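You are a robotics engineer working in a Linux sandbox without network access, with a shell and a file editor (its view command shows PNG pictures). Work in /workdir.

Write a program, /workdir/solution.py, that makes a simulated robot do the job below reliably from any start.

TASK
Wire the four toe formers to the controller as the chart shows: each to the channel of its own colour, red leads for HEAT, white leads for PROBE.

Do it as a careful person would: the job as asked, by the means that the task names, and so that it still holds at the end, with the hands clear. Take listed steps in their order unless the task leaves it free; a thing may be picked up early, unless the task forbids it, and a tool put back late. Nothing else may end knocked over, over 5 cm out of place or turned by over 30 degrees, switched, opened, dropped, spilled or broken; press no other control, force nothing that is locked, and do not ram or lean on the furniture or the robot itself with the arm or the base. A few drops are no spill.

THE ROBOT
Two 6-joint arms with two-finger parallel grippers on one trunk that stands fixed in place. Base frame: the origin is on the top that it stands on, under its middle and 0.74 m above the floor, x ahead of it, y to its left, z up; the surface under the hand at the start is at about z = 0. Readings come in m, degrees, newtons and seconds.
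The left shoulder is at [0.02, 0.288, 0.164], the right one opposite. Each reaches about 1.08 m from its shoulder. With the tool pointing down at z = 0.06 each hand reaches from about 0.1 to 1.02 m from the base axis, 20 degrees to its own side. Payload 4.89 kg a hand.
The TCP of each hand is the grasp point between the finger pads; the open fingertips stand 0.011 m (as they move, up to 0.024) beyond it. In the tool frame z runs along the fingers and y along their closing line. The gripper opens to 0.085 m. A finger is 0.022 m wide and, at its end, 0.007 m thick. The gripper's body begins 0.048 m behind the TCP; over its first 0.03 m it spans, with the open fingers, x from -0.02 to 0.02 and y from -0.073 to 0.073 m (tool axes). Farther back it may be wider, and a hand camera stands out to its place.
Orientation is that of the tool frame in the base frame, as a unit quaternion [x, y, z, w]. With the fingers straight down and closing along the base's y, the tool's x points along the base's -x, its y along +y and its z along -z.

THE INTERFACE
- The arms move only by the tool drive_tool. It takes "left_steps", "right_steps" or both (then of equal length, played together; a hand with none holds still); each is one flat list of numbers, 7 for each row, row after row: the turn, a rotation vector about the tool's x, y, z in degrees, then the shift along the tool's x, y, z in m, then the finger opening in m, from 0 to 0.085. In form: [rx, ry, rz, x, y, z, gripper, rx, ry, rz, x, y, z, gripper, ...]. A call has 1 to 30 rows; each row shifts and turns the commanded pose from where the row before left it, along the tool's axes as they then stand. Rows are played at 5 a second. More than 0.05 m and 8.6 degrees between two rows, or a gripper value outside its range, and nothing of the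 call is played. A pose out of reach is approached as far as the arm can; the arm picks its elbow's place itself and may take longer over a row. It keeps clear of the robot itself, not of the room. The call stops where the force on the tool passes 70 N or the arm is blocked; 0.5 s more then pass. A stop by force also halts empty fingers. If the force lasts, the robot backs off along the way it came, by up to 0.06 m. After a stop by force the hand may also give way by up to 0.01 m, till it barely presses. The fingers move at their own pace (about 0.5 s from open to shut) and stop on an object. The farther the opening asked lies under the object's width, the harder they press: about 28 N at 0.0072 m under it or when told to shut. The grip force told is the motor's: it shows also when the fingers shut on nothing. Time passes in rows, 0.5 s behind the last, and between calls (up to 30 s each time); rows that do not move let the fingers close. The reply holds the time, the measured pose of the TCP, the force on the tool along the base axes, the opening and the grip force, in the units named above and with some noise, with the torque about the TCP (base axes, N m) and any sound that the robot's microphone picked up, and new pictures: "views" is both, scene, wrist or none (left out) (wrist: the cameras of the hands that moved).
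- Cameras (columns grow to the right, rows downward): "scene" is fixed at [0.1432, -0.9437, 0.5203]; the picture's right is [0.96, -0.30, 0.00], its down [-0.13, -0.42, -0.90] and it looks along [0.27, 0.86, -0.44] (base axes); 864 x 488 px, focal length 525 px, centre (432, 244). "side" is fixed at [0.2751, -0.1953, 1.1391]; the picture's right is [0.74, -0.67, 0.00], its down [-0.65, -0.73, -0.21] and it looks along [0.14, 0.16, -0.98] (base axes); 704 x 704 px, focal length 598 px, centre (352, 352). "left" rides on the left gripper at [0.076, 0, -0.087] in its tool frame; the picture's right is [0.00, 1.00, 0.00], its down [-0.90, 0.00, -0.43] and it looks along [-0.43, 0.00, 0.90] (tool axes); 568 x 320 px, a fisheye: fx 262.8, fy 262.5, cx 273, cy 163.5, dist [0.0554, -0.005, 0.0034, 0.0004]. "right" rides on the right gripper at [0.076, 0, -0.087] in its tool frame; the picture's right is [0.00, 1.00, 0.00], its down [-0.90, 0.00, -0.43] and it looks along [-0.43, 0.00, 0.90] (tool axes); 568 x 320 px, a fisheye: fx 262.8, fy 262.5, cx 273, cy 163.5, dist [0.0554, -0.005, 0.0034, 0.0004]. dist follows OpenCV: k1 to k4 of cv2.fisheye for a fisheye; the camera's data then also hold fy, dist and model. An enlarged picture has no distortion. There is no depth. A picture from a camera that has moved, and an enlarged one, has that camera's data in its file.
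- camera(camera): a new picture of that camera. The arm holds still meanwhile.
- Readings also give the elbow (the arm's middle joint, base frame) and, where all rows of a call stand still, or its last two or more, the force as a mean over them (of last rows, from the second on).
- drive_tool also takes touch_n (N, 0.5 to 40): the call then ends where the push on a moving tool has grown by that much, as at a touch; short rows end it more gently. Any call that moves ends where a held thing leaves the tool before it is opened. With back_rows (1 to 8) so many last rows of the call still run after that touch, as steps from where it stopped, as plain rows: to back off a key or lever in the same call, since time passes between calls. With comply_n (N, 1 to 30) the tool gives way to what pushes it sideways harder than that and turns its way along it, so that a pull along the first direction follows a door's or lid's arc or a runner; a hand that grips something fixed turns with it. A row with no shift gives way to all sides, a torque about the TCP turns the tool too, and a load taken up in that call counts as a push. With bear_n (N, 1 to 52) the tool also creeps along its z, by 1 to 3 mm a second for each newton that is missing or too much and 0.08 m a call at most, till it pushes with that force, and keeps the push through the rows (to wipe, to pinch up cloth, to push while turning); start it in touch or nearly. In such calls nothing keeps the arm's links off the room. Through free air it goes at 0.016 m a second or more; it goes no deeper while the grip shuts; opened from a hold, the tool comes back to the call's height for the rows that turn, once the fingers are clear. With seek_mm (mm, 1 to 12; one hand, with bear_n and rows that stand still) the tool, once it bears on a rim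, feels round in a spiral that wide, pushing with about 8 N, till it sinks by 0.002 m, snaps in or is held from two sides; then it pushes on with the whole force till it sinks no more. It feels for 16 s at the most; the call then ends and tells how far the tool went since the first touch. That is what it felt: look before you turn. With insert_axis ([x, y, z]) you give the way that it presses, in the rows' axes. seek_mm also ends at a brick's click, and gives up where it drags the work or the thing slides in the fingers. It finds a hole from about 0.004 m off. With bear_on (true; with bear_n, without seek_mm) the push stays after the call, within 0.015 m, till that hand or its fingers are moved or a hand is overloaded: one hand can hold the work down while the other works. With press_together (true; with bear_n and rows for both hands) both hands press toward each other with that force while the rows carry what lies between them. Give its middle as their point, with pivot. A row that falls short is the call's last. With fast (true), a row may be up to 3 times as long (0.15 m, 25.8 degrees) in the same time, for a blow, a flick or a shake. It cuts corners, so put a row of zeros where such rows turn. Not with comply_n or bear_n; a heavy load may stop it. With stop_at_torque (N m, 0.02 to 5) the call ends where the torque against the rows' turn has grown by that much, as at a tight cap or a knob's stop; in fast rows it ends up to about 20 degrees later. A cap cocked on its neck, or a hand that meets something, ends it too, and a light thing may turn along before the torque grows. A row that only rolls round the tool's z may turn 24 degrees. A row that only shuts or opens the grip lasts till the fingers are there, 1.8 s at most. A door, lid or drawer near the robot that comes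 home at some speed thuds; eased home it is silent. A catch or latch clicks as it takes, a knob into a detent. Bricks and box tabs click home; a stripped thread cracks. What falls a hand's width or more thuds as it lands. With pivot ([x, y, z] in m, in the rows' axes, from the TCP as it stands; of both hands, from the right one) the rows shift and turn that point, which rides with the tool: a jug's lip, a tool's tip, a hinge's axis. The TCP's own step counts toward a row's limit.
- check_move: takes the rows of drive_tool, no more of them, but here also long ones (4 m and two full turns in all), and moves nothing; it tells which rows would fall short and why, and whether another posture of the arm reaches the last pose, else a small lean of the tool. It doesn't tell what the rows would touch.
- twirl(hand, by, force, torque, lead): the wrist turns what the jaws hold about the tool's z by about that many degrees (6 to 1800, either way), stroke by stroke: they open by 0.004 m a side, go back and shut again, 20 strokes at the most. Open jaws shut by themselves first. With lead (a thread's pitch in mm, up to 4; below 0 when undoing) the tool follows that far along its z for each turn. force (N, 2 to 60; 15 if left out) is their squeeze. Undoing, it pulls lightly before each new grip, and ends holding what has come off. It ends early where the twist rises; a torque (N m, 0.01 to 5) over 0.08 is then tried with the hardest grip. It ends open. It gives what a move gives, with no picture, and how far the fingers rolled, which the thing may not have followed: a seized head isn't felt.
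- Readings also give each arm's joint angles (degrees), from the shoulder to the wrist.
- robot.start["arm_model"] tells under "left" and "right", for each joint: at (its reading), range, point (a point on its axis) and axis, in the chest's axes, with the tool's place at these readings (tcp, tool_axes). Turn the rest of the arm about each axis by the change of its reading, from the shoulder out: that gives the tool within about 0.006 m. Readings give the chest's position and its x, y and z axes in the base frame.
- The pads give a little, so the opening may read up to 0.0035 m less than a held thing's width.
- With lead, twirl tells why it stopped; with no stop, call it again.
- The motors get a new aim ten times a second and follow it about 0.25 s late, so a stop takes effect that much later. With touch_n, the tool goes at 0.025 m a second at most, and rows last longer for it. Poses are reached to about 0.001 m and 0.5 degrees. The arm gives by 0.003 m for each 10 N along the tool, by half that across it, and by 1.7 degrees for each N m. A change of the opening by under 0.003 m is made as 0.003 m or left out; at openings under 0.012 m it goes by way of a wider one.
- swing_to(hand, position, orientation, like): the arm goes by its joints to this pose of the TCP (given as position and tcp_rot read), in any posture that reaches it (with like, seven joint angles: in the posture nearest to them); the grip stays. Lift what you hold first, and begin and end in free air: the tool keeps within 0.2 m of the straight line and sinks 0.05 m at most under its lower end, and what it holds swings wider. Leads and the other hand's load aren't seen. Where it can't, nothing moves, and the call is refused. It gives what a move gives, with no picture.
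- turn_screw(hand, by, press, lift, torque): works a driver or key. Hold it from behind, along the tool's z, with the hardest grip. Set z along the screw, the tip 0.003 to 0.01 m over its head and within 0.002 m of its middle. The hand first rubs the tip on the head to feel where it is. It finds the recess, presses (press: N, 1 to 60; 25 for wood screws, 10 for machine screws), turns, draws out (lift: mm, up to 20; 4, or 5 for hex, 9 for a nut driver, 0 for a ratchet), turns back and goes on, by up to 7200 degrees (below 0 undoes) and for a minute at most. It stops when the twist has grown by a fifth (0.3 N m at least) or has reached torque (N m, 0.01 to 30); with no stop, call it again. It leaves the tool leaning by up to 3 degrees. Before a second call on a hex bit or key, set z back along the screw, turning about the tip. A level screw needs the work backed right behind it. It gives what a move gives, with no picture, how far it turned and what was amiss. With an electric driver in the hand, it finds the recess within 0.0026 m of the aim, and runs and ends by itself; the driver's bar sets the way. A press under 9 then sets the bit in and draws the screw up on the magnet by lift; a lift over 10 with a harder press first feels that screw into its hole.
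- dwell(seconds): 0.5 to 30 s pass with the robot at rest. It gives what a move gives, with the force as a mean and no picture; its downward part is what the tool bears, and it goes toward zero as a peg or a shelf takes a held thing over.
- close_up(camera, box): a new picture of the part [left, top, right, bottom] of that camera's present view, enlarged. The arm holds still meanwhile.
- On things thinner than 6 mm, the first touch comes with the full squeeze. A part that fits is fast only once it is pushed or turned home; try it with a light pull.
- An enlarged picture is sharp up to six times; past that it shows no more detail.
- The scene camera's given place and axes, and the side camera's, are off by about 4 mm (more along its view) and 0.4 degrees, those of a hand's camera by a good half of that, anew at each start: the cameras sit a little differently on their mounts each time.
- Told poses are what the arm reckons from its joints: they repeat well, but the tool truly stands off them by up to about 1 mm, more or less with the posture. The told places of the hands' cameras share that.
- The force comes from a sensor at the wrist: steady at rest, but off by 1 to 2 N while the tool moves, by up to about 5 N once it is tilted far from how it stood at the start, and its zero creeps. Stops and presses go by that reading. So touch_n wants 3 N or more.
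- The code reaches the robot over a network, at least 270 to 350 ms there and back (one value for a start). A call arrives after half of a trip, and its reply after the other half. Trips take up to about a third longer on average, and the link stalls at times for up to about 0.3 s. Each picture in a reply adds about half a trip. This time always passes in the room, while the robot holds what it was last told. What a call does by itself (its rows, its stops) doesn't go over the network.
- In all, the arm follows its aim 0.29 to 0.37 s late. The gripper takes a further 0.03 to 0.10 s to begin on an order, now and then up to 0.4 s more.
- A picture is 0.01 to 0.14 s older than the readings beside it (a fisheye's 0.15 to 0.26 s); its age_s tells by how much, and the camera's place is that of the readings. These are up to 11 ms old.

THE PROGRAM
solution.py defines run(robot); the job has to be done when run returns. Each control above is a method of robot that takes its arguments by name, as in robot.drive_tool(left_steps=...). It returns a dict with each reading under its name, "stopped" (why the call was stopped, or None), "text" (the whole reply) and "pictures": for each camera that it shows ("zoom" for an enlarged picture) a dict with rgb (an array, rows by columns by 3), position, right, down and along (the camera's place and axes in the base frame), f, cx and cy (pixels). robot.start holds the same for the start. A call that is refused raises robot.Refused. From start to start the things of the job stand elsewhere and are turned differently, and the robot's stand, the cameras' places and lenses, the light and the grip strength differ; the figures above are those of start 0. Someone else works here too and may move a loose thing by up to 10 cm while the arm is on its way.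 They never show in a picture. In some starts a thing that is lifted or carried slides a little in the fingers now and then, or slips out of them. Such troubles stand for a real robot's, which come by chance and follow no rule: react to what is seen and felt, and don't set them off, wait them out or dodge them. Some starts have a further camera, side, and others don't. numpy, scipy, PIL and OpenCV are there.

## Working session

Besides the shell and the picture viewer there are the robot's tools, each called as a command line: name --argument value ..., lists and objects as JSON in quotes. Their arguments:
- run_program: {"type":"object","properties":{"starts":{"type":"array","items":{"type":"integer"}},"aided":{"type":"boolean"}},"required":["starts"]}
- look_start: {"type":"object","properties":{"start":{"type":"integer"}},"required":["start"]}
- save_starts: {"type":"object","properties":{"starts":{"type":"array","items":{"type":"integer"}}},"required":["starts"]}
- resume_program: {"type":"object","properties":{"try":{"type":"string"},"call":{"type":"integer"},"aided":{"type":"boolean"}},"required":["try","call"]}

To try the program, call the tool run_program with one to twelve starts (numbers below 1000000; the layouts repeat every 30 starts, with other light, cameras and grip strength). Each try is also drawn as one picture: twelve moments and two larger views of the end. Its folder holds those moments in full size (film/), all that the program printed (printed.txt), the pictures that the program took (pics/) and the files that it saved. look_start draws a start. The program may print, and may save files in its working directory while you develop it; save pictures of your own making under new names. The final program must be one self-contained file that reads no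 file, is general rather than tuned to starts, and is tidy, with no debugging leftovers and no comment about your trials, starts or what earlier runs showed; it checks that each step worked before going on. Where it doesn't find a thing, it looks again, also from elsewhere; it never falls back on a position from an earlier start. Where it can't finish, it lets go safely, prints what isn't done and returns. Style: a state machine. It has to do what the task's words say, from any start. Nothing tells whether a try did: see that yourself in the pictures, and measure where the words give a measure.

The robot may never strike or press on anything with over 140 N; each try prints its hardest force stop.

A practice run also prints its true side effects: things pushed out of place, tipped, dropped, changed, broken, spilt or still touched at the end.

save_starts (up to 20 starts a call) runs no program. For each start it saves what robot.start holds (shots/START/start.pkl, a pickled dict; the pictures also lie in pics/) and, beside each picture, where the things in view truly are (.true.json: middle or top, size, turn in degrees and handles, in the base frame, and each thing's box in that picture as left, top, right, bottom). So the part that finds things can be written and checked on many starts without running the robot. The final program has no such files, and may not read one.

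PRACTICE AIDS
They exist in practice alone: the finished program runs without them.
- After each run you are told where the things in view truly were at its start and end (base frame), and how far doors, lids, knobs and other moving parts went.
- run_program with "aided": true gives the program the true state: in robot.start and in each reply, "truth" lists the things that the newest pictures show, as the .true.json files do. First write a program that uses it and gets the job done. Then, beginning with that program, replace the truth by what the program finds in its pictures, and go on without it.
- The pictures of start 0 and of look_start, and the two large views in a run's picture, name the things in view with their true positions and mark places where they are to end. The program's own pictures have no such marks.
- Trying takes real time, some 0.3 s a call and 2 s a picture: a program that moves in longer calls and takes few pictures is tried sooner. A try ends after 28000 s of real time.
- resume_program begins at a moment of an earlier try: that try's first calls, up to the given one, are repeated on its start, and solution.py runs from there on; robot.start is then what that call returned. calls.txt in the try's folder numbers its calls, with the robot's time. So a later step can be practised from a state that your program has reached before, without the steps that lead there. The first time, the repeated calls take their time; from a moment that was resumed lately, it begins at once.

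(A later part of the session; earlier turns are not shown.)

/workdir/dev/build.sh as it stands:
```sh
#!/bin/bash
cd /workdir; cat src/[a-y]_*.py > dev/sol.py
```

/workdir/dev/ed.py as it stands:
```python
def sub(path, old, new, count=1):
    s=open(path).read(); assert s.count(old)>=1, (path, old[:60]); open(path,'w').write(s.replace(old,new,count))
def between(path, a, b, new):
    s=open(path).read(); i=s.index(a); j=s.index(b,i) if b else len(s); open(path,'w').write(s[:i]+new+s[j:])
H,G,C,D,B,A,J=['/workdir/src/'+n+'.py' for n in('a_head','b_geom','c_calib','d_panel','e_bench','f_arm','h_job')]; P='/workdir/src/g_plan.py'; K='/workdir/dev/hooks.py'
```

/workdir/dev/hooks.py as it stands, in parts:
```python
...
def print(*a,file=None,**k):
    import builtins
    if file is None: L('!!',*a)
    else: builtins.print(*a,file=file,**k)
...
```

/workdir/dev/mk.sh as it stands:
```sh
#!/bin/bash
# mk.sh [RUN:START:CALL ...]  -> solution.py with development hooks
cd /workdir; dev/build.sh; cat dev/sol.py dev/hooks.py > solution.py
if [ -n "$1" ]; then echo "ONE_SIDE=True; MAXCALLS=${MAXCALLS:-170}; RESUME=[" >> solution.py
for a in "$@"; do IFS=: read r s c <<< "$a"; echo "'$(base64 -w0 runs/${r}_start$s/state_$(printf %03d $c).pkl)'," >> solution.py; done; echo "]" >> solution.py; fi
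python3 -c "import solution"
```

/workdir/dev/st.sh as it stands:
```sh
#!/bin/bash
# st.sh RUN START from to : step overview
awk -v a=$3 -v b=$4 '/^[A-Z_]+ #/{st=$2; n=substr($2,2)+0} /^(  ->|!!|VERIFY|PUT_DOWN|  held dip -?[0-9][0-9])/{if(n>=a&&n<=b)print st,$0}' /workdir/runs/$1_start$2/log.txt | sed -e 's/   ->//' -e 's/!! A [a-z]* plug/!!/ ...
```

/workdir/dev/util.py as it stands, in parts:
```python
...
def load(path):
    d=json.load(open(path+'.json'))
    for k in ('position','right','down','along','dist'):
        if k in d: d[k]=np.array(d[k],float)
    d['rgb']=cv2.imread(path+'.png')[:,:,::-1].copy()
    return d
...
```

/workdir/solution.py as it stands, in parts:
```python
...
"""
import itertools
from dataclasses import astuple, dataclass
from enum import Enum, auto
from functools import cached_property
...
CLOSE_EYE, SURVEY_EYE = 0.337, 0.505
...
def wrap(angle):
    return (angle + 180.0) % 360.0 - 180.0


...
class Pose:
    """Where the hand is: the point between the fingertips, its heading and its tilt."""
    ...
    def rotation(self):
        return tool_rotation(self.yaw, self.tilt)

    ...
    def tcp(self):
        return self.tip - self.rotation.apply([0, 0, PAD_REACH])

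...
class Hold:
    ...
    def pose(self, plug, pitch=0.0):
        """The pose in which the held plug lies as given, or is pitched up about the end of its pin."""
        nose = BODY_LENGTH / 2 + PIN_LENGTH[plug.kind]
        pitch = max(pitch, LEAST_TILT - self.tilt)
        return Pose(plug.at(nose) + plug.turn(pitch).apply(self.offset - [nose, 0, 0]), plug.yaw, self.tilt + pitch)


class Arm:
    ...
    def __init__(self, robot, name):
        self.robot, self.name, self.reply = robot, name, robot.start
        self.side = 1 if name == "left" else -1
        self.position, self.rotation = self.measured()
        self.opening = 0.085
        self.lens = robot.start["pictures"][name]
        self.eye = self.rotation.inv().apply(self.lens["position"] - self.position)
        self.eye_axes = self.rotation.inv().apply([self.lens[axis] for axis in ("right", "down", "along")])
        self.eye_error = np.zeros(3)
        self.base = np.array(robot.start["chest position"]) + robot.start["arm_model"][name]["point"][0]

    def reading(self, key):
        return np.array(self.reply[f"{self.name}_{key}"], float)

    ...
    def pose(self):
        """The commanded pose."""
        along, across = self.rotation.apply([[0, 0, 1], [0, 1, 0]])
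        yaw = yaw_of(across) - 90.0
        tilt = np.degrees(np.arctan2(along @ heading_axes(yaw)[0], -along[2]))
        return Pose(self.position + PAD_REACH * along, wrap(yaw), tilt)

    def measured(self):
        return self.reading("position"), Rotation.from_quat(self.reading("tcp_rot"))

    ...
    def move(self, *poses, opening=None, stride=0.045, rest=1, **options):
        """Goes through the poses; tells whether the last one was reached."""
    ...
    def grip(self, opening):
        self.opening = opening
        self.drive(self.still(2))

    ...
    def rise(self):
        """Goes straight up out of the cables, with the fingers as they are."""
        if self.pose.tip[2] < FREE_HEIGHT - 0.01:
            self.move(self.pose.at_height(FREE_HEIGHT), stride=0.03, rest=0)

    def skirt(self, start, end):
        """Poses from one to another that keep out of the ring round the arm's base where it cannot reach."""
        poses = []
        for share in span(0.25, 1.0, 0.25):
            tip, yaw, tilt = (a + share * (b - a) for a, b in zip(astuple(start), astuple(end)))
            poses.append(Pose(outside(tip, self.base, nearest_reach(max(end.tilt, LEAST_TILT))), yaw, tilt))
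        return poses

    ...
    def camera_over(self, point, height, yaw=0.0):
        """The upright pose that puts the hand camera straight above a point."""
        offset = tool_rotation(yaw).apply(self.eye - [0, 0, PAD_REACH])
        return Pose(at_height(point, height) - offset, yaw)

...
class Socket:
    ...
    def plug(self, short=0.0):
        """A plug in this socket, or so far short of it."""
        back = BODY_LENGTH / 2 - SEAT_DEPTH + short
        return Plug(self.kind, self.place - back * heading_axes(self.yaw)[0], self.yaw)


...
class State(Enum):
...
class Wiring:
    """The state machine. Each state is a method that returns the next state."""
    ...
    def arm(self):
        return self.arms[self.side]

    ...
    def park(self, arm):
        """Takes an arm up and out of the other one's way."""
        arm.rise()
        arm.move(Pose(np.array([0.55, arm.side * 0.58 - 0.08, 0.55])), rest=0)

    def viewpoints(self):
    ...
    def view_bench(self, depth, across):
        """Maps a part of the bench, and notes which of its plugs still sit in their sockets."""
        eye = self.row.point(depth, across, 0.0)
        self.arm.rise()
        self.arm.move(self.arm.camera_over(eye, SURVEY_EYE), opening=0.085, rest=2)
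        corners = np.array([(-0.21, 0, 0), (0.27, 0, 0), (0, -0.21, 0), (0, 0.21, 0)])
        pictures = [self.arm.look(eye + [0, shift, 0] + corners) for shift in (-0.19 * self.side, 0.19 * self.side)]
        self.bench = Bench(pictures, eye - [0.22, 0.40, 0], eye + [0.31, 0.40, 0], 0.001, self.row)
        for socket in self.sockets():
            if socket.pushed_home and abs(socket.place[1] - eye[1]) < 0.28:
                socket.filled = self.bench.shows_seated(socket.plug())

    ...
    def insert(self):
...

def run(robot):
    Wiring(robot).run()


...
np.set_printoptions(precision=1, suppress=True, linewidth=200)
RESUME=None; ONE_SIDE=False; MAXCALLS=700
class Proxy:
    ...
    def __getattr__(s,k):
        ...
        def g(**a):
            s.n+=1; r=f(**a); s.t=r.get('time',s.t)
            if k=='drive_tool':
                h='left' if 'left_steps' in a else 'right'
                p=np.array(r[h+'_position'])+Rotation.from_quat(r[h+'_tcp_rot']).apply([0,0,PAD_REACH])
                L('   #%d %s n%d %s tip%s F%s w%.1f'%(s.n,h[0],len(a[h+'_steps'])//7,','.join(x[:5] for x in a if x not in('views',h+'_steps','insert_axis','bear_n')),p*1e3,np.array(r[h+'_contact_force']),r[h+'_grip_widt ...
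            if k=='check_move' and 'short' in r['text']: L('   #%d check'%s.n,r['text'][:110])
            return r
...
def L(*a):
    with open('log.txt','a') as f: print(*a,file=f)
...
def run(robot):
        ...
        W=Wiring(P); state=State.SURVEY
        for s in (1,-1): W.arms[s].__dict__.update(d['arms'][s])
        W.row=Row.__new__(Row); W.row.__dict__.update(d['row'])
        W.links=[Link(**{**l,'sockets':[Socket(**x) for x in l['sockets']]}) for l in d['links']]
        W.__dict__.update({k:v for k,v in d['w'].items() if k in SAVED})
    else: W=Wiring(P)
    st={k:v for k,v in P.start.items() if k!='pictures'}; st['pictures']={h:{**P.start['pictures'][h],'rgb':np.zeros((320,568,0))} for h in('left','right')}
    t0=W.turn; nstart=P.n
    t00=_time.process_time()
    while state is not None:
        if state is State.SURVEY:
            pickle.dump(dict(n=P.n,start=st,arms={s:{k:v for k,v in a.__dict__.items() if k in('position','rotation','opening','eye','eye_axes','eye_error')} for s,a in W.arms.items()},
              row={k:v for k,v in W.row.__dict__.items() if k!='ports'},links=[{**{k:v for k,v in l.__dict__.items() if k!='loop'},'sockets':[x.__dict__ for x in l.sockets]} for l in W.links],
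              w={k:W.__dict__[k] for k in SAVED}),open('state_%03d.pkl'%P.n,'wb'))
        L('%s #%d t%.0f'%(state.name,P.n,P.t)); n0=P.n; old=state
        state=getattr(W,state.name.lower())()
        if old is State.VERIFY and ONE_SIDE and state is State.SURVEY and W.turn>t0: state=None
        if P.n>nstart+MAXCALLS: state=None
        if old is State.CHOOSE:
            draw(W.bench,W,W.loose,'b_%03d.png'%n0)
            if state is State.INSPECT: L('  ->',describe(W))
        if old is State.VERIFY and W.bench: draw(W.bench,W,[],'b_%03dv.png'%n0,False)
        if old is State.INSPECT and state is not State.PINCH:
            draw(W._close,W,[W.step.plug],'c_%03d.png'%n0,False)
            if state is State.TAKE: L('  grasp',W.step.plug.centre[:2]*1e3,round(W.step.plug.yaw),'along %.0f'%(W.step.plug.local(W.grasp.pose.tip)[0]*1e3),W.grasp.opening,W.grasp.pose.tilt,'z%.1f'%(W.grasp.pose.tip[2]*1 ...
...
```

resume_program --try "024_start14" --call 353

```text
start 14: the program ran to its end; ended at 973 s after 366 calls; force stops 0; side effects: none; picture: runs/027_start14/film.png
truly, at the start (base frame, m): red heater lead middle [0.221, 0.135, 0.004]; red heater plug middle [0.323, 0.165, 0.008], turned -87.0 degrees; red heater plug middle [0.326, 0.115, 0.008], turned -87.0 degrees; white probe lead middle [0.29, -0.381, 0.003]; white probe plug middle [0.371, -0.309, 0.007], turned -61.0 degrees; white probe plug middle [0.394, -0.351, 0.007], turned -61.0 degrees; red heater lead middle [0.303, 0.127, 0.003]; red heater plug middle [0.406, 0.106, 0.007], turned -114.0 degrees; red heater plug middle [0.389, 0.061, 0.007], turned -115.0 degrees; white probe lead middle [0.295, -0.151, 0.003]; white probe plug middle [0.401, -0.127, 0.007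], turned -90.0 degrees; white probe plug middle [0.401, -0.175, 0.007], turned -90.0 degrees; red heater lead middle [0.369, -0.456, 0.003]; red heater plug middle [0.474, -0.436, 0.007], turned -92.0 degrees; red heater plug middle [0.471, -0.484, 0.007], turned -92.0 degrees; white probe lead middle [0.302, 0.223, 0.003]
truly, at the end (base frame, m): red heater lead middle [0.391, -0.311, 0.017]; red heater plug middle [0.283, -0.298, 0.009], turned -140.0 degrees; red heater plug middle [0.386, -0.39, 0.008], turned -56.0 degrees; white probe lead middle [0.399, -0.7, 0.003]; white probe plug middle [0.271, -0.621, 0.007], turned 53.0 degrees; white probe plug middle [0.536, -0.639, 0.008], turned -65.0 degrees; red heater lead middle [0.341, -0.282, 0.009]; red heater plug middle [0.301, -0.174, 0.008], turned 15.0 degrees; red heater plug middle [0.296, -0.236, 0.008], turned 158.0 degrees; white probe lead middle [0.403, -0.67, 0.003]; white probe plug middle [0.266, -0.6, 0.007], turned 56.0 degrees; white probe plug middle [0.534, -0.593, 0.008], turned -50.0 degrees; red heater lead middle [0.369, -0.456, 0.003]; red heater plug middle [0.474, -0.436, 0.007], turned -92.0 degrees; red heater plug middle [0.471, -0.484, 0.007], turned -92.0 degrees; white probe lead middle [0.253, -0.178, 0.01]
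```

```bash
cd /workdir; tail -1 runs/027_start14/log.txt; head -30 runs/027_start14/log.txt | cut -c1-150; cat runs/027_start14/printed.txt | head -20
```

```text
END filled 0 t923 cpu 39
SURVEY #353 t0
   #354 l n5  tip[ -0.2 108.9 676.7] F[-0.9 -1.6 -1.1] w18.7 
   #355 l n13  tip[ -0.2 108.8 676.6] F[-1.  -1.4 -1.1] w84.7 
CHOOSE #357 t755
  -> aside white (-5,117) 64 0.93 curl -64 single d1.0 T0
INSPECT #357 t755
   #358 l n16  tip[ -0.2 108.8 676.6] F[-1.  -1.4 -1.2] w26.0 
!! A white plug is not where it was seen.
SURVEY #359 t759
   #360 l n13  tip[ -0.2 108.9 676.5] F[-1.1 -1.4 -1. ] w85.1 
CHOOSE #362 t762
  -> aside white (21,17) -36 0.95 curl -115 single d1.0 T0
INSPECT #362 t762
   #363 l n19  tip[ -0.2 108.9 676.4] F[-1.  -1.3 -1.3] w26.0 
CHOOSE #364 t767
  -> aside white (-5,117) 64 0.93 curl 61 single d3.2 T1
INSPECT #364 t767
   #365 l n16  tip[ -0.2 108.9 676.4] F[-0.8 -1.5 -1.3] w26.0 
!! A white plug is not where it was seen.
SURVEY #366 t769
   #367 l n13  tip[ -0.2 108.9 676.4] F[-1.1 -1.4 -1.1] w85.1 
CHOOSE #369 t771
  -> aside white (-5,117) 64 0.93 curl 61 single d5.7 T2
INSPECT #369 t771
PINCH #369 t771
!! A white plug is hemmed in, so its cable is taken.
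   #370 check left hand would fall short: row 1, 2, 3, 4 (row 1: the arm would meet the robot's body; short by 0.23 m and 21
   #371 check left hand would fall short: row 1, 2, 3, 4 (row 1: the arm would meet the robot's body; short by 0.23 m and 19
   #372 check left hand would fall short: row 1, 2, 3, 4 (row 1: the arm would meet the robot's body; short by 0.23 m and 25
   #373 check left hand would fall short: row 1, 2, 3, 4 (row 1: the arm would meet the robot's body; short by 0.23 m and 29
```

```bash
cd /workdir; grep -c "slipped" runs/02[34]_start*/log.txt runs/019_start*/log.txt 2>/dev/null | grep -v ":0" | tr '\n' ' '; echo; grep -h "fall short\|fell short\|falls short" runs/024_start*/log.txt | grep -v check | cut -c1-150 | head; python3 - <<'EOF'
import pickle,glob
f=sorted(glob.glob('/workdir/shots/*/start.pkl'))[0]
d=pickle.load(open(f,'rb')); print(f,[k for k in d]); print(d['left_joint angles'] if 'left_joint angles' in d else None)
print(d['arm_model']['left']['range'], d['arm_model']['left']['at'])
EOF
```

```text
/workdir/shots/0/start.pkl ['stopped', 'text', 'time', 'left_position', 'left_tcp_rot', 'left_contact_force', 'left_wrist_torque', 'left_grip_width', 'left_grip_force', 'left_joint angles', 'left_elbow', 'right_position', 'right_tcp_rot', 'right_contact_force', 'right_wrist_torque', 'right_grip_width', 'right_grip_force', 'right_joint angles', 'right_elbow', 'chest position', 'chest axes', 'pictures', 'arm_model']
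[16.6, 7.3, 0.0, 82.2, 89.5, 90.0, 16.7]
[[-170.0, 170.0], [-95.0, 112.0], [0.0, 0.0], [2.0, 164.0], [-66.0, 273.0], [-170.0, 170.0], [-175.0, 175.0]] [16.64, 7.28, 0.0, 82.22, 89.52, 89.97, 16.68]
```

```bash
cd /workdir; grep -il "slip" runs/*/log.txt runs/*/printed.txt 2>/dev/null | tr '\n' ' '; echo; grep -h "not where it was seen" runs/0{19,24}*/log.txt | wc -l; ls -d runs/*start* | sed 's/runs\///' | awk -F_ '{a[$1]=a[$1]" "substr($2,6)} END{for(k in a) print k, a[k]}' | sort
```

```text
runs/010_start17/log.txt runs/014_start12/log.txt runs/017_start7/log.txt 
1
002  0
003  0
004  0
005  0
006  0 1 2 3
007  0 10 13 14 15 17 18 19 2 3 5 9
008  18 2 5 9
009  2
010  0 17 2 3 5 9
011  0 17 3
012  9
013  2
014  1 10 11 12 13 14 15 16 4 6 7 8
015  11
016  0
017  1 10 11 12 13 14 15 16 4 6 7 8
018  0 10 11 13 15 4 5 6
019  13 14 15 4 7 8
020  13
021  13
022  13
023  13
024  10 11 13 14 15 17 5 6 8 9
025  14
026  14
027  14
```

```bash
cd /workdir; cat > dev/e3.py <<'EOF'
import sys; sys.path.insert(0,'/workdir/dev')
from ed import *
sub(A,'''    def skirt(self''','''    def travel(self, pose, opening=None):
        """Takes the empty hand up and on to a pose high above the bench; by its joints if the straight way is barred."""
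        self.rise()
        if self.move(pose, opening=opening, rest=2):
            return
        with suppress(self.robot.Refused):
            self.reply = self.robot.swing_to(hand=self.name, position=pose.tcp.tolist(),
                                             orientation=pose.rotation.as_quat().tolist(), like=self.posture)
        self.position, self.rotation = self.measured()

    def skirt(self''')
sub(A,"        self.opening = 0.085\n","        self.opening, self.posture = 0.085, self.reading(\"joint angles\").tolist()\n")
sub(H,"import itertools\n","import itertools\nfrom contextlib import suppress\n")
sub(J,'''        arm.rise()
        arm.move(Pose(np.array([0.55, arm.side * 0.58 - 0.08, 0.55])), rest=0)
''','''        arm.travel(Pose(np.array([0.55, arm.side * 0.58 - 0.08, 0.55])))
''')
sub(J,'''        self.arm.rise()
        self.arm.move(self.arm.camera_over(eye, SURVEY_EYE), opening=0.085, rest=2)
''','''        self.arm.travel(self.arm.camera_over(eye, SURVEY_EYE), 0.085)
''')
sub(K,"            if k=='check_move'","            if k=='swing_to': L('!! SWING',r['text'][:100])\n            if k=='check_move'")
sub(K,"RESUME=None;","RESUME=None; CHAOS=0;")
sub(K,'''        state=getattr(W,state.name.lower())()
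''','''        if CHAOS: state=chaos(W,state,rng)
        old=state
        state=getattr(W,state.name.lower())()
''')
sub(K,"    t00=_time.process_time()\n","    t00=_time.process_time(); rng=np.random.default_rng(int(abs(robot.start['left_position'][0]*1e5+robot.start['right_position'][2]*1e7)))\n")
sub(K,"def run(robot):",'''_pg=Wiring.plan_grasp
def plan_grasp(self,view,plug,obstacles,retry):
    if getattr(self,'_flip',False):
        self._flip=False; r=self.arm.reaches; L('!! CHAOS flip')
        self.arm.reaches=lambda *p: abs(wrap(p[-1].yaw-plug.yaw))>90 and r(*p)
        try: return _pg(self,view,plug,obstacles,retry)
        finally: del self.arm.reaches
    return _pg(self,view,plug,obstacles,retry)
Wiring.plan_grasp=plan_grasp
def chaos(W,state,rng):
    if W.turn>2: return state
    u=rng.random()/CHAOS
    if state is State.INSPECT and W.step.plug.troubles==0:
        if u<0.08: W.step.plug.troubles=2; L('!! CHAOS pinch')
        elif u<0.25 and abs(W.step.plug.yaw)>74: W._flip=True
    if state is State.INSERT and u<0.07: L('!! CHAOS no snap'); return State.PUT_DOWN
    if state is State.INSERT and u>0.93 and u<1: L('!! CHAOS slip low'); W.arm.grip(0.02); W.arm.grip(0.0)
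    if state in (State.BRING,State.LAY_ASIDE) and u<0.12: L('!! CHAOS slip high'); W.arm.grip(0.02); W.arm.grip(0.0)
    return state
def run(robot):''')
EOF
python3 dev/e3.py; dev/mk.sh; echo "CHAOS=1.0; MAXCALLS=1000" >> solution.py; python3 -c "import solution"
```

```text
(no output)
```

run_program --starts '[30,31,32,33,42,44,46,47,48,49]'

```text
start 30: the program ran to its end; ended at 1290 s after 574 calls; force stops 0; side effects: none; picture: runs/028_start30/film.png
truly, at the start (base frame, m): red heater lead middle [0.305, 0.253, 0.003]; red heater plug middle [0.399, 0.302, 0.007], turned -75.0 degrees; red heater plug middle [0.411, 0.256, 0.007], turned -75.0 degrees; white probe lead middle [0.215, -0.269, 0.003]; white probe plug middle [0.322, -0.286, 0.007], turned -112.0 degrees; white probe plug middle [0.304, -0.331, 0.007], turned -112.0 degrees; red heater lead middle [0.249, 0.1, 0.003]; red heater plug middle [0.355, 0.114, 0.007], turned -95.0 degrees; red heater plug middle [0.35, 0.066, 0.007], turned -96.0 degrees; white probe lead middle [0.265, -0.15, 0.003]; white probe plug middle [0.356, -0.091, 0.007], turned -70.0 degrees; white probe plug middle [0.372, -0.137, 0.007], turned -70.0 degrees; red heater lead middle [0.299, -0.476, 0.003]; red heater plug middle [0.391, -0.423, 0.007], turned -73.0 degrees; red heater plug middle [0.405, -0.468, 0.007], turned -73.0 degrees; white probe lead middle [0.248, 0.175, 0.003]
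truly, at the end (base frame, m): red heater lead middle [0.357, 0.068, 0.021]; red heater plug middle [0.456, 0.131, 0.034], turned 89.0 degrees; red heater plug middle [0.456, 0.029, 0.034], turned 79.0 degrees; white probe lead middle [0.384, -0.258, 0.017]; white probe plug middle [0.458, -0.126, 0.034], turned -90.0 degrees; white probe plug middle [0.458, -0.39, 0.034], turned -90.0 degrees; red heater lead middle [0.395, 0.099, 0.019]; red heater plug middle [0.456, -0.034, 0.034], turned 90.0 degrees; red heater plug middle [0.456, 0.23, 0.034], turned -91.0 degrees; white probe lead middle [0.356, -0.241, 0.016]; white probe plug middle [0.458, -0.188, 0.034], turned -90.0 degrees; white probe plug middle [0.458, -0.29, 0.034], turned -90.0 degrees; red heater lead middle [0.384, -0.227, 0.016]; red heater plug middle [0.456, -0.096, 0.034], turned -91.0 degrees; red heater plug middle [0.456, -0.359, 0.034], turned -92.0 degrees; white probe lead middle [0.39, 0.072, 0.022]

start 31: the program ran to its end; ended at 1337 s after 587 calls; force stops 0; side effects: none; picture: runs/028_start31/film.png
truly, at the start (base frame, m): red heater lead middle [0.361, 0.453, 0.003]; red heater plug middle [0.461, 0.418, 0.007], turned -123.0 degrees; red heater plug middle [0.435, 0.377, 0.007], turned -123.0 degrees; white probe lead middle [0.229, -0.25, 0.003]; white probe plug middle [0.331, -0.212, 0.007], turned -83.0 degrees; white probe plug middle [0.337, -0.26, 0.007], turned -83.0 degrees; red heater lead middle [0.304, 0.162, 0.003]; red heater plug middle [0.408, 0.183, 0.007], turned -92.0 degrees; red heater plug middle [0.406, 0.135, 0.007], turned -92.0 degrees; white probe lead middle [0.292, -0.055, 0.003]; white probe plug middle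 [0.396, -0.025, 0.007], turned -87.0 degrees; white probe plug middle [0.399, -0.073, 0.007], turned -87.0 degrees; red heater lead middle [0.298, -0.399, 0.003]; red heater plug middle [0.387, -0.341, 0.007], turned -70.0 degrees; red heater plug middle [0.403, -0.387, 0.007], turned -70.0 degrees; white probe lead middle [0.305, 0.254, 0.003]
truly, at the end (base frame, m): red heater lead middle [0.356, 0.18, 0.016]; red heater plug middle [0.456, 0.23, 0.034], turned -90.0 degrees; red heater plug middle [0.456, 0.128, 0.034], turned -90.0 degrees; white probe lead middle [0.359, -0.155, 0.016]; white probe plug middle [0.458, -0.088, 0.034], turned -89.0 degrees; white probe plug middle [0.458, -0.19, 0.034], turned -87.0 degrees; red heater lead middle [0.383, 0.197, 0.016]; red heater plug middle [0.456, 0.33, 0.034], turned -90.0 degrees; red heater plug middle [0.456, 0.066, 0.034], turned -90.0 degrees; white probe lead middle [0.385, -0.158, 0.016]; white probe plug middle [0.458, -0.026, 0.034], turned -90.0 degrees; white probe plug middle [0.458, -0.29, 0.034], turned -90.0 degrees; red heater lead middle [0.356, -0.112, 0.023]; red heater plug middle [0.456, -0.16, 0.034], turned 90.0 degrees; red heater plug middle [0.456, -0.058, 0.034], turned 90.0 degrees; white probe lead middle [0.356, 0.152, 0.016]

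start 32: the program ran to its end; ended at 1611 s after 698 calls; force stops 0; side effects: none; picture: runs/028_start32/film.png
truly, at the start (base frame, m): red heater lead middle [0.189, 0.294, 0.003]; red heater plug middle [0.291, 0.323, 0.007], turned -87.0 degrees; red heater plug middle [0.293, 0.276, 0.008], turned -88.0 degrees; white probe lead middle [0.226, -0.262, 0.003]; white probe plug middle [0.309, -0.193, 0.007], turned -63.0 degrees; white probe plug middle [0.331, -0.236, 0.007], turned -63.0 degrees; red heater lead middle [0.246, 0.206, 0.003]; red heater plug middle [0.352, 0.196, 0.007], turned -108.0 degrees; red heater plug middle [0.337, 0.151, 0.007], turned -108.0 degrees; white probe lead middle [0.242, -0.031, 0.003]; white probe plug middle [0.345, 0.004, 0.007], turned -84.0 degrees; white probe plug middle [0.35, -0.044, 0.007], turned -84.0 degrees; red heater lead middle [0.264, -0.339, 0.003]; red heater plug middle [0.37, -0.324, 0.007], turned -95.0 degrees; red heater plug middle [0.366, -0.372, 0.007], turned -95.0 degrees; white probe lead middle [0.304, 0.283, 0.003]
truly, at the end (base frame, m): red heater lead middle [0.384, 0.201, 0.015]; red heater plug middle [0.456, 0.33, 0.034], turned -91.0 degrees; red heater plug middle [0.456, 0.067, 0.034], turned -92.0 degrees; white probe lead middle [0.385, -0.158, 0.016]; white probe plug middle [0.458, -0.026, 0.034], turned -90.0 degrees; white probe plug middle [0.458, -0.29, 0.034], turned -90.0 degrees; red heater lead middle [0.356, 0.183, 0.016]; red heater plug middle [0.456, 0.23, 0.034], turned -90.0 degrees; red heater plug middle [0.456, 0.128, 0.034], turned -90.0 degrees; white probe lead middle [0.358, -0.153, 0.027]; white probe plug middle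 [0.458, -0.088, 0.034], turned -88.0 degrees; white probe plug middle [0.458, -0.19, 0.034], turned -95.0 degrees; red heater lead middle [0.383, -0.129, 0.017]; red heater plug middle [0.455, 0.004, 0.033], turned -89.0 degrees; red heater plug middle [0.456, -0.26, 0.034], turned -90.0 degrees; white probe lead middle [0.391, 0.165, 0.018]

start 33: the program ran to its end; ended at 1779 s after 796 calls; force stops 1, the hardest at 192 N; side effects: none; picture: runs/028_start33/film.png
truly, at the start (base frame, m): red heater lead middle [0.273, 0.403, 0.003]; red heater plug middle [0.377, 0.426, 0.007], turned -91.0 degrees; red heater plug middle [0.377, 0.378, 0.007], turned -91.0 degrees; white probe lead middle [0.317, -0.267, 0.003]; white probe plug middle [0.416, -0.223, 0.007], turned -79.0 degrees; white probe plug middle [0.425, -0.27, 0.007], turned -79.0 degrees; red heater lead middle [0.207, 0.096, 0.003]; red heater plug middle [0.31, 0.123, 0.007], turned -89.0 degrees; red heater plug middle [0.311, 0.075, 0.007], turned -89.0 degrees; white probe lead middle [0.287, 0.002, 0.003]; white probe plug middle [0.395, -0.004, 0.007], turned -106.0 degrees; white probe plug middle [0.382, -0.05, 0.007], turned -106.0 degrees; red heater lead middle [0.387, -0.363, 0.003]; red heater plug middle [0.494, -0.366, 0.007], turned -105.0 degrees; red heater plug middle [0.481, -0.412, 0.007], turned -105.0 degrees; white probe lead middle [0.256, 0.231, 0.003]
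truly, at the end (base frame, m): red heater lead middle [0.355, 0.177, 0.016]; red heater plug middle [0.456, 0.23, 0.034], turned -90.0 degrees; red heater plug middle [0.456, 0.128, 0.034], turned -91.0 degrees; white probe lead middle [0.385, -0.158, 0.017]; white probe plug middle [0.458, -0.026, 0.034], turned -90.0 degrees; white probe plug middle [0.458, -0.29, 0.034], turned -90.0 degrees; red heater lead middle [0.387, 0.201, 0.02]; red heater plug middle [0.456, 0.33, 0.034], turned 53.0 degrees; red heater plug middle [0.455, 0.066, 0.033], turned -55.0 degrees; white probe lead middle [0.359, -0.157, 0.03]; white probe plug middle [0.458, -0.088, 0.034], turned 90.0 degrees; white probe plug middle [0.458, -0.19, 0.034], turned -87.0 degrees; red heater lead middle [0.383, -0.127, 0.016]; red heater plug middle [0.456, 0.004, 0.034], turned -91.0 degrees; red heater plug middle [0.456, -0.259, 0.034], turned -92.0 degrees; white probe lead middle [0.361, 0.142, 0.025]

start 42: the program ran to its end; ended at 1271 s after 563 calls; force stops 0; side effects: none; picture: runs/028_start42/film.png
truly, at the start (base frame, m): red heater lead middle [0.422, 0.282, 0.003]; red heater plug middle [0.496, 0.358, 0.007], turned -57.0 degrees; red heater plug middle [0.522, 0.318, 0.007], turned -57.0 degrees; white probe lead middle [0.294, -0.328, 0.003]; white probe plug middle [0.399, -0.296, 0.007], turned -87.0 degrees; white probe plug middle [0.399, -0.345, 0.007], turned -87.0 degrees; red heater lead middle [0.232, 0.087, 0.003]; red heater plug middle [0.339, 0.091, 0.007], turned -101.0 degrees; red heater plug middle [0.33, 0.044, 0.007], turned -101.0 degrees; white probe lead middle [0.316, -0.163, 0.003]; white probe plug middle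 [0.408, -0.106, 0.007], turned -71.0 degrees; white probe plug middle [0.424, -0.152, 0.007], turned -72.0 degrees; red heater lead middle [0.258, -0.48, 0.003]; red heater plug middle [0.342, -0.415, 0.007], turned -66.0 degrees; red heater plug middle [0.362, -0.459, 0.007], turned -66.0 degrees; white probe lead middle [0.232, 0.231, 0.003]
truly, at the end (base frame, m): red heater lead middle [0.355, 0.087, 0.021]; red heater plug middle [0.456, 0.13, 0.034], turned -90.0 degrees; red heater plug middle [0.456, 0.028, 0.035], turned -90.0 degrees; white probe lead middle [0.356, -0.241, 0.015]; white probe plug middle [0.458, -0.188, 0.034], turned -89.0 degrees; white probe plug middle [0.458, -0.29, 0.034], turned -89.0 degrees; red heater lead middle [0.389, 0.102, 0.02]; red heater plug middle [0.456, 0.23, 0.034], turned 37.0 degrees; red heater plug middle [0.456, -0.034, 0.034], turned -142.0 degrees; white probe lead middle [0.396, -0.259, 0.019]; white probe plug middle [0.457, -0.126, 0.034], turned -104.0 degrees; white probe plug middle [0.458, -0.389, 0.034], turned -91.0 degrees; red heater lead middle [0.383, -0.228, 0.017]; red heater plug middle [0.456, -0.096, 0.035], turned -90.0 degrees; red heater plug middle [0.456, -0.36, 0.034], turned -90.0 degrees; white probe lead middle [0.384, 0.068, 0.016]

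start 44: the program ran to its end; ended at 2052 s after 904 calls; force stops 0; side effects: none; picture: runs/028_start44/film.png
truly, at the start (base frame, m): red heater lead middle [0.221, 0.135, 0.004]; red heater plug middle [0.323, 0.165, 0.008], turned -87.0 degrees; red heater plug middle [0.326, 0.115, 0.008], turned -87.0 degrees; white probe lead middle [0.29, -0.381, 0.003]; white probe plug middle [0.371, -0.309, 0.007], turned -61.0 degrees; white probe plug middle [0.394, -0.351, 0.007], turned -61.0 degrees; red heater lead middle [0.303, 0.127, 0.003]; red heater plug middle [0.406, 0.106, 0.007], turned -114.0 degrees; red heater plug middle [0.389, 0.061, 0.007], turned -115.0 degrees; white probe lead middle [0.295, -0.151, 0.003]; white probe plug middle [0.401, -0.127, 0.007], turned -90.0 degrees; white probe plug middle [0.401, -0.175, 0.007], turned -90.0 degrees; red heater lead middle [0.369, -0.456, 0.003]; red heater plug middle [0.474, -0.436, 0.007], turned -92.0 degrees; red heater plug middle [0.471, -0.484, 0.007], turned -92.0 degrees; white probe lead middle [0.302, 0.223, 0.003]
truly, at the end (base frame, m): red heater lead middle [0.384, 0.099, 0.019]; red heater plug middle [0.455, -0.034, 0.033], turned 89.0 degrees; red heater plug middle [0.456, 0.23, 0.034], turned 91.0 degrees; white probe lead middle [0.355, -0.236, 0.02]; white probe plug middle [0.458, -0.188, 0.034], turned -89.0 degrees; white probe plug middle [0.458, -0.29, 0.034], turned -89.0 degrees; red heater lead middle [0.358, 0.094, 0.029]; red heater plug middle [0.456, 0.13, 0.034], turned -91.0 degrees; red heater plug middle [0.456, 0.028, 0.034], turned -88.0 degrees; white probe lead middle [0.399, -0.259, 0.021]; white probe plug middle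 [0.458, -0.39, 0.034], turned -90.0 degrees; white probe plug middle [0.458, -0.126, 0.034], turned -90.0 degrees; red heater lead middle [0.384, -0.228, 0.014]; red heater plug middle [0.456, -0.096, 0.034], turned -89.0 degrees; red heater plug middle [0.456, -0.359, 0.034], turned -92.0 degrees; white probe lead middle [0.356, 0.049, 0.016]

start 46: the program ran to its end; ended at 1700 s after 762 calls; force stops 0; side effects: none; picture: runs/028_start46/film.png
truly, at the start (base frame, m): red heater lead middle [0.31, 0.431, 0.003]; red heater plug middle [0.415, 0.448, 0.007], turned -94.0 degrees; red heater plug middle [0.412, 0.4, 0.007], turned -94.0 degrees; white probe lead middle [0.215, -0.203, 0.003]; white probe plug middle [0.323, -0.2, 0.007], turned -101.0 degrees; white probe plug middle [0.314, -0.247, 0.007], turned -101.0 degrees; red heater lead middle [0.261, 0.214, 0.003]; red heater plug middle [0.366, 0.198, 0.007], turned -112.0 degrees; red heater plug middle [0.348, 0.153, 0.007], turned -112.0 degrees; white probe lead middle [0.275, -0.03, 0.003]; white probe plug middle [0.383, -0.015, 0.007], turned -95.0 degrees; white probe plug middle [0.378, -0.063, 0.007], turned -95.0 degrees; red heater lead middle [0.313, -0.297, 0.003]; red heater plug middle [0.417, -0.275, 0.007], turned -92.0 degrees; red heater plug middle [0.416, -0.323, 0.007], turned -92.0 degrees; white probe lead middle [0.314, 0.346, 0.003]
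truly, at the end (base frame, m): red heater lead middle [0.355, 0.181, 0.017]; red heater plug middle [0.456, 0.23, 0.034], turned -90.0 degrees; red heater plug middle [0.456, 0.128, 0.034], turned -90.0 degrees; white probe lead middle [0.355, -0.134, 0.021]; white probe plug middle [0.458, -0.19, 0.034], turned 89.0 degrees; white probe plug middle [0.458, -0.088, 0.034], turned 91.0 degrees; red heater lead middle [0.384, 0.197, 0.016]; red heater plug middle [0.456, 0.33, 0.034], turned -90.0 degrees; red heater plug middle [0.456, 0.066, 0.034], turned -90.0 degrees; white probe lead middle [0.386, -0.158, 0.021]; white probe plug middle [0.458, -0.29, 0.034], turned 90.0 degrees; white probe plug middle [0.458, -0.026, 0.034], turned 90.0 degrees; red heater lead middle [0.383, -0.128, 0.014]; red heater plug middle [0.455, 0.004, 0.033], turned -91.0 degrees; red heater plug middle [0.456, -0.259, 0.034], turned -92.0 degrees; white probe lead middle [0.392, 0.174, 0.012]

start 47: the program ran to its end; ended at 1271 s after 557 calls; force stops 0; side effects: none; picture: runs/028_start47/film.png
truly, at the start (base frame, m): red heater lead middle [0.35, 0.331, 0.003]; red heater plug middle [0.454, 0.356, 0.007], turned -90.0 degrees; red heater plug middle [0.454, 0.308, 0.007], turned -90.0 degrees; white probe lead middle [0.236, -0.326, 0.003]; white probe plug middle [0.341, -0.299, 0.007], turned -89.0 degrees; white probe plug middle [0.342, -0.347, 0.007], turned -89.0 degrees; red heater lead middle [0.308, 0.13, 0.004]; red heater plug middle [0.409, 0.096, 0.007], turned -121.0 degrees; red heater plug middle [0.384, 0.055, 0.007], turned -121.0 degrees; white probe lead middle [0.257, -0.118, 0.003]; white probe plug middle [0.365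, -0.111, 0.007], turned -97.0 degrees; white probe plug middle [0.357, -0.158, 0.007], turned -100.0 degrees; red heater lead middle [0.317, -0.426, 0.003]; red heater plug middle [0.415, -0.466, 0.007], turned -125.0 degrees; red heater plug middle [0.388, -0.505, 0.007], turned -125.0 degrees; white probe lead middle [0.272, 0.114, 0.019]
truly, at the end (base frame, m): red heater lead middle [0.355, 0.082, 0.017]; red heater plug middle [0.456, 0.13, 0.034], turned -91.0 degrees; red heater plug middle [0.456, 0.029, 0.034], turned -91.0 degrees; white probe lead middle [0.385, -0.258, 0.016]; white probe plug middle [0.458, -0.126, 0.034], turned -90.0 degrees; white probe plug middle [0.458, -0.39, 0.034], turned -90.0 degrees; red heater lead middle [0.384, 0.1, 0.015]; red heater plug middle [0.456, 0.23, 0.034], turned -90.0 degrees; red heater plug middle [0.456, -0.034, 0.034], turned -91.0 degrees; white probe lead middle [0.363, -0.228, 0.026]; white probe plug middle [0.458, -0.29, 0.034], turned -90.0 degrees; white probe plug middle [0.458, -0.188, 0.034], turned -124.0 degrees; red heater lead middle [0.386, -0.227, 0.02]; red heater plug middle [0.456, -0.36, 0.034], turned 90.0 degrees; red heater plug middle [0.456, -0.096, 0.034], turned 89.0 degrees; white probe lead middle [0.356, 0.049, 0.024]

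start 48: the program ran to its end; ended at 1384 s after 619 calls; force stops 0; side effects: none; picture: runs/028_start48/film.png
truly, at the start (base frame, m): red heater lead middle [0.296, 0.355, 0.003]; red heater plug middle [0.392, 0.311, 0.007], turned -128.0 degrees; red heater plug middle [0.363, 0.273, 0.007], turned -128.0 degrees; white probe lead middle [0.239, -0.297, 0.003]; white probe plug middle [0.348, -0.292, 0.007], turned -100.0 degrees; white probe plug middle [0.339, -0.339, 0.007], turned -100.0 degrees; red heater lead middle [0.199, -0.027, 0.003]; red heater plug middle [0.295, 0.019, 0.007], turned -78.0 degrees; red heater plug middle [0.306, -0.028, 0.007], turned -78.0 degrees; white probe lead middle [0.248, -0.114, 0.003]; white probe plug middle [0.355, -0.095, 0.007], turned -93.0 degrees; white probe plug middle [0.352, -0.143, 0.007], turned -93.0 degrees; red heater lead middle [0.279, -0.387, 0.003]; red heater plug middle [0.377, -0.428, 0.007], turned -126.0 degrees; red heater plug middle [0.349, -0.467, 0.007], turned -126.0 degrees; white probe lead middle [0.313, 0.122, 0.003]
truly, at the end (base frame, m): red heater lead middle [0.356, 0.085, 0.018]; red heater plug middle [0.456, 0.13, 0.034], turned -90.0 degrees; red heater plug middle [0.456, 0.028, 0.034], turned -90.0 degrees; white probe lead middle [0.385, -0.258, 0.016]; white probe plug middle [0.458, -0.126, 0.034], turned -89.0 degrees; white probe plug middle [0.458, -0.39, 0.034], turned -90.0 degrees; red heater lead middle [0.39, 0.097, 0.017]; red heater plug middle [0.455, -0.033, 0.033], turned -157.0 degrees; red heater plug middle [0.455, 0.23, 0.034], turned -90.0 degrees; white probe lead middle [0.361, -0.235, 0.026]; white probe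 plug middle [0.458, -0.29, 0.034], turned -90.0 degrees; white probe plug middle [0.458, -0.188, 0.034], turned -175.0 degrees; red heater lead middle [0.355, -0.207, 0.016]; red heater plug middle [0.456, -0.158, 0.034], turned -90.0 degrees; red heater plug middle [0.456, -0.259, 0.034], turned -92.0 degrees; white probe lead middle [0.385, 0.069, 0.016]

start 49: the program ran to its end; ended at 1216 s after 538 calls; force stops 0; side effects: none; picture: runs/028_start49/film.png
truly, at the start (base frame, m): red heater lead middle [0.265, 0.236, 0.004]; red heater plug middle [0.356, 0.292, 0.007], turned -71.0 degrees; red heater plug middle [0.37, 0.246, 0.007], turned -72.0 degrees; white probe lead middle [0.27, -0.307, 0.003]; white probe plug middle [0.376, -0.284, 0.007], turned -91.0 degrees; white probe plug middle [0.375, -0.332, 0.007], turned -91.0 degrees; red heater lead middle [0.266, 0.069, 0.003]; red heater plug middle [0.369, 0.097, 0.007], turned -88.0 degrees; red heater plug middle [0.371, 0.049, 0.007], turned -88.0 degrees; white probe lead middle [0.255, -0.149, 0.003]; white probe plug middle [0.36, -0.122, 0.007], turned -89.0 degrees; white probe plug middle [0.361, -0.17, 0.007], turned -89.0 degrees; red heater lead middle [0.326, -0.432, 0.003]; red heater plug middle [0.429, -0.458, 0.007], turned -118.0 degrees; red heater plug middle [0.407, -0.501, 0.007], turned -118.0 degrees; white probe lead middle [0.228, 0.201, 0.003]
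truly, at the end (base frame, m): red heater lead middle [0.356, 0.081, 0.021]; red heater plug middle [0.456, 0.028, 0.034], turned 90.0 degrees; red heater plug middle [0.456, 0.13, 0.034], turned 90.0 degrees; white probe lead middle [0.385, -0.258, 0.017]; white probe plug middle [0.458, -0.126, 0.034], turned -90.0 degrees; white probe plug middle [0.458, -0.39, 0.034], turned -90.0 degrees; red heater lead middle [0.384, 0.099, 0.016]; red heater plug middle [0.456, 0.23, 0.034], turned -90.0 degrees; red heater plug middle [0.456, -0.034, 0.034], turned -90.0 degrees; white probe lead middle [0.356, -0.237, 0.015]; white probe plug middle [0.458, -0.188, 0.034], turned -89.0 degrees; white probe plug middle [0.458, -0.29, 0.034], turned -89.0 degrees; red heater lead middle [0.383, -0.226, 0.016]; red heater plug middle [0.455, -0.096, 0.034], turned -91.0 degrees; red heater plug middle [0.456, -0.359, 0.034], turned -92.0 degrees; white probe lead middle [0.386, 0.067, 0.021]
```

```bash
cd /workdir; for d in runs/028_start*; do echo "$(basename $d) $(tail -1 $d/log.txt) chaos $(grep -c CHAOS $d/log.txt) swing $(grep -c SWING $d/log.txt) other $(grep '^!!' $d/log.txt | grep -vc CHAOS)"; done; grep -n -i "passed\|70 N\|blocked\|overload" runs/028_start33/log.txt | cut -c1-200
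```

```text
028_start30 END filled 16 t1289 cpu 57 chaos 6 swing 0 other 7
028_start31 END filled 16 t1336 cpu 52 chaos 9 swing 0 other 9
028_start32 END filled 16 t1611 cpu 62 chaos 15 swing 0 other 13
028_start33 END filled 16 t1779 cpu 68 chaos 8 swing 0 other 18
028_start42 END filled 16 t1271 cpu 59 chaos 3 swing 0 other 9
028_start44 END filled 16 t2051 cpu 119 chaos 17 swing 0 other 29
028_start46 END filled 16 t1700 cpu 69 chaos 10 swing 0 other 15
028_start47 END filled 16 t1270 cpu 51 chaos 8 swing 0 other 5
028_start48 END filled 16 t1384 cpu 56 chaos 13 swing 0 other 9
028_start49 END filled 16 t1215 cpu 47 chaos 5 swing 0 other 7
374:   #295 l n2  tip[398.1 111.7  19. ] F[0.2 2.8 0.4] w1.9 the force on the tool passed its limit at 192 N (the readings are from
```

```bash
cd /workdir; dev/st.sh 028 33 0 900 | cut -c1-80
```

```text
#17 aside white (69,89) 12 0.99 curl 177 mate (23,76) d0.1 T0
#34 aside red (191,107) 8 0.90 curl 179 mate (144,100) d0.2 T0
#51 aside white (291,44) -10 0.97 curl 178 mate (244,53) d0.3 T0
#68 VERIFY #68 t164
#72 aside white (168,64) 29 0.98 curl 181 mate (126,39) d0.2 T0
#89 aside red (103,157) 1 0.94 curl 180 mate (55,155) d0.1 T0
#106 green PROBE 1st (283,133) 30 0.99 curl 179 mate (241,110) d0.8 T0
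#113 !! CHAOS slip high
#117 !! slipped out of the fingers.
#123 green PROBE 1st (296,186) -56 0.96 curl 66 mate (279,198) d4.8 T0
#125 green PROBE 1st (279,198) -74 0.93 curl -22 mate (293,186) d5.9 T0
#127 green PROBE 1st (293,186) -54 0.96 curl 66 mate (277,198) d9.8 T2
#127 !! is hemmed in.
#138 PUT_DOWN #138 t326
#147 aside white (253,98) 40 0.98 curl 13 single d1.1 T0
#149 aside white (263,118) 70 0.95 curl -16 single d2.3 T0
#151 aside white (253,99) 39 0.98 curl 13 single d6.5 T2
#151 !! is hemmed in.
#169 green HEAT 1st (-127,74) -3 0.76 curl 2 mate (-79,320) d0.1 T0
#188 green HEAT 2nd (144,166) -84 0.96 curl -93 mate (320,5) d1.5 T0
#205 green PROBE 1st (-209,80) -32 0.83 curl 81 mate (-217,339) d0.2 T0
#224 green PROBE 2nd (112,171) -71 0.95 curl -102 mate (289,5) d1.1 T0
#241 yellow HEAT 1st (406,91) 0 0.83 curl 180 mate (358,91) d0.4 T0
#260 yellow HEAT 2nd (40,173) -74 0.92 curl -103 mate (214,5) d1.0 T0
#267 !! CHAOS slip low
#267 !! slipped out of the fingers.
#275 yellow HEAT 2nd (92,88) -34 0.86 curl -144 mate (214,5) d1.8 T0
#278 !! could not be taken.
#289 yellow HEAT 2nd (107,68) -26 0.90 curl -149 mate (214,5) d5.4 T1
#292 !! could not be taken.
#301 yellow HEAT 2nd (70,46) -34 0.92 curl -144 mate (214,5) d2.2 T0
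#304 !! could not be taken.
#315 yellow HEAT 2nd (66,45) -37 0.94 curl -139 mate (214,5) d5.0 T1
#317 yellow HEAT 2nd (65,45) -37 0.94 curl -139 mate (214,5) d7.8 T2
#317 !! is hemmed in.
#326 PUT_DOWN #326 t730
#335 yellow HEAT 2nd (7,113) -65 0.93 curl -107 mate (214,5) d1.0 T0
#352 yellow PROBE 1st (-98,36) -41 0.87 curl 7 single d1.6 T0
#354 yellow PROBE 1st (-79,24) -10 0.72 curl -26 single d1.9 T0
#356 yellow PROBE 1st (-96,38) -42 0.87 curl 7 single d7.1 T2
#356 !! is hemmed in.
#365 PUT_DOWN #365 t811
#374 yellow PROBE 1st (117,147) 47 0.91 curl 211 mate (126,168) d2.1 T0
#376 yellow PROBE 1st (126,168) 79 0.99 curl -212 mate (118,149) d2.7 T0
#378 yellow PROBE 1st (118,149) 46 0.91 curl 211 mate (127,169) d7.1 T2
#378 !! is hemmed in.
#387 PUT_DOWN #387 t857
#396 aside white (258,103) 41 0.96 curl 25 single d1.7 T0
#398 aside white (267,122) 72 0.96 curl -1 single d3.3 T0
#400 aside white (258,104) 40 0.96 curl 25 single d7.0 T2
#400 !! is hemmed in.
#419 yellow PROBE 1st (-216,45) -4 0.69 curl 167 mate (-232,48) d0.6 T0
#421 yellow PROBE 1st (-232,48) -40 0.74 curl -159 mate (-210,45) d2.7 T0
#423 yellow PROBE 1st (-210,45) -13 0.69 curl 167 mate (-229,51) d5.8 T2
#423 !! is hemmed in.
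#432 PUT_DOWN #432 t968
#441 aside white (120,147) 43 0.99 curl 53 single d1.8 T0
#443 aside white (131,167) 71 0.98 curl 30 single d2.1 T0
#445 aside white (132,168) 71 0.98 curl 30 single d6.8 T2
#445 !! is hemmed in.
#462 yellow PROBE 1st (-237,42) -41 0.78 curl 196 mate (-219,38) d1.4 T0
#464 yellow PROBE 1st (-219,38) -3 0.73 curl -196 mate (-234,45) d1.5 T0
#466 yellow PROBE 1st (-214,39) -8 0.73 curl -196 mate (-234,45) d6.3 T2
#466 !! is hemmed in.
#475 PUT_DOWN #475 t1061
#484 aside white (259,102) 41 0.99 curl 23 single d1.5 T0
#486 aside white (269,122) 72 0.96 curl -10 single d2.8 T0
#488 aside white (258,104) 40 0.99 curl 23 single d7.0 T2
#488 !! is hemmed in.
#497 !! CHAOS slip high
#497 !! slipped out of the fingers.
#507 VERIFY #507 t1137
#514 blue HEAT 1st (432,-15) 17 0.84 curl 177 mate (386,-27) d0.4 T0
#535 blue HEAT 2nd (104,172) -76 0.92 curl -104 mate (279,5) d1.1 T0
#552 blue PROBE 1st (451,-65) -39 0.88 curl 87 mate (427,170) d0.5 T0
#571 blue PROBE 2nd (135,171) -76 0.97 curl -101 mate (311,4) d1.1 T0
#571 !! CHAOS flip
#577 PUT_DOWN #577 t1295
#586 blue PROBE 2nd (87,179) -89 0.97 curl -90 mate (311,4) d1.8 T0
#593 !! CHAOS no snap
#602 blue PROBE 2nd (227,137) -48 0.98 curl -135 mate (311,4) d1.2 T0
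#609 !! CHAOS no snap
#618 blue PROBE 2nd (127,176) -53 0.96 curl -115 mate (311,4) d1.1 T0
#635 purple HEAT 1st (559,-62) 10 0.66 curl -6 mate (596,187) d1.6 T0
#654 purple HEAT 2nd (46,172) -87 0.93 curl -100 mate (174,5) d1.6 T0
#654 !! CHAOS flip
#660 PUT_DOWN #660 t1476
#669 purple HEAT 2nd (-2,174) -86 0.86 curl -101 mate (174,5) d1.5 T0
#669 !! CHAOS pinch
#669 !! is hemmed in.
#675 PUT_DOWN #675 t1504
#684 purple HEAT 2nd (-72,163) -87 0.93 curl -100 mate (174,5) d1.6 T0
#701 purple PROBE 1st (598,-55) -5 0.95 curl 21 single d0.6 T0
#720 purple PROBE 2nd (79,168) -72 1.00 curl -107 mate (205,5) d1.1 T0
#733 VERIFY #733 t1634
#741 yellow PROBE 1st (227,75) -12 0.79 curl 177 mate (172,87) d1.5 T0
#743 yellow PROBE 1st (172,87) -21 0.98 curl -171 mate (224,73) d1.7 T0
#746 !! could not be taken.
#757 yellow PROBE 1st (157,90) -22 0.98 curl -167 single d5.4 T1
#778 yellow PROBE 2nd (30,175) -99 0.93 curl -83 mate (182,5) d2.5 T0
#791 VERIFY #791 t1770
```

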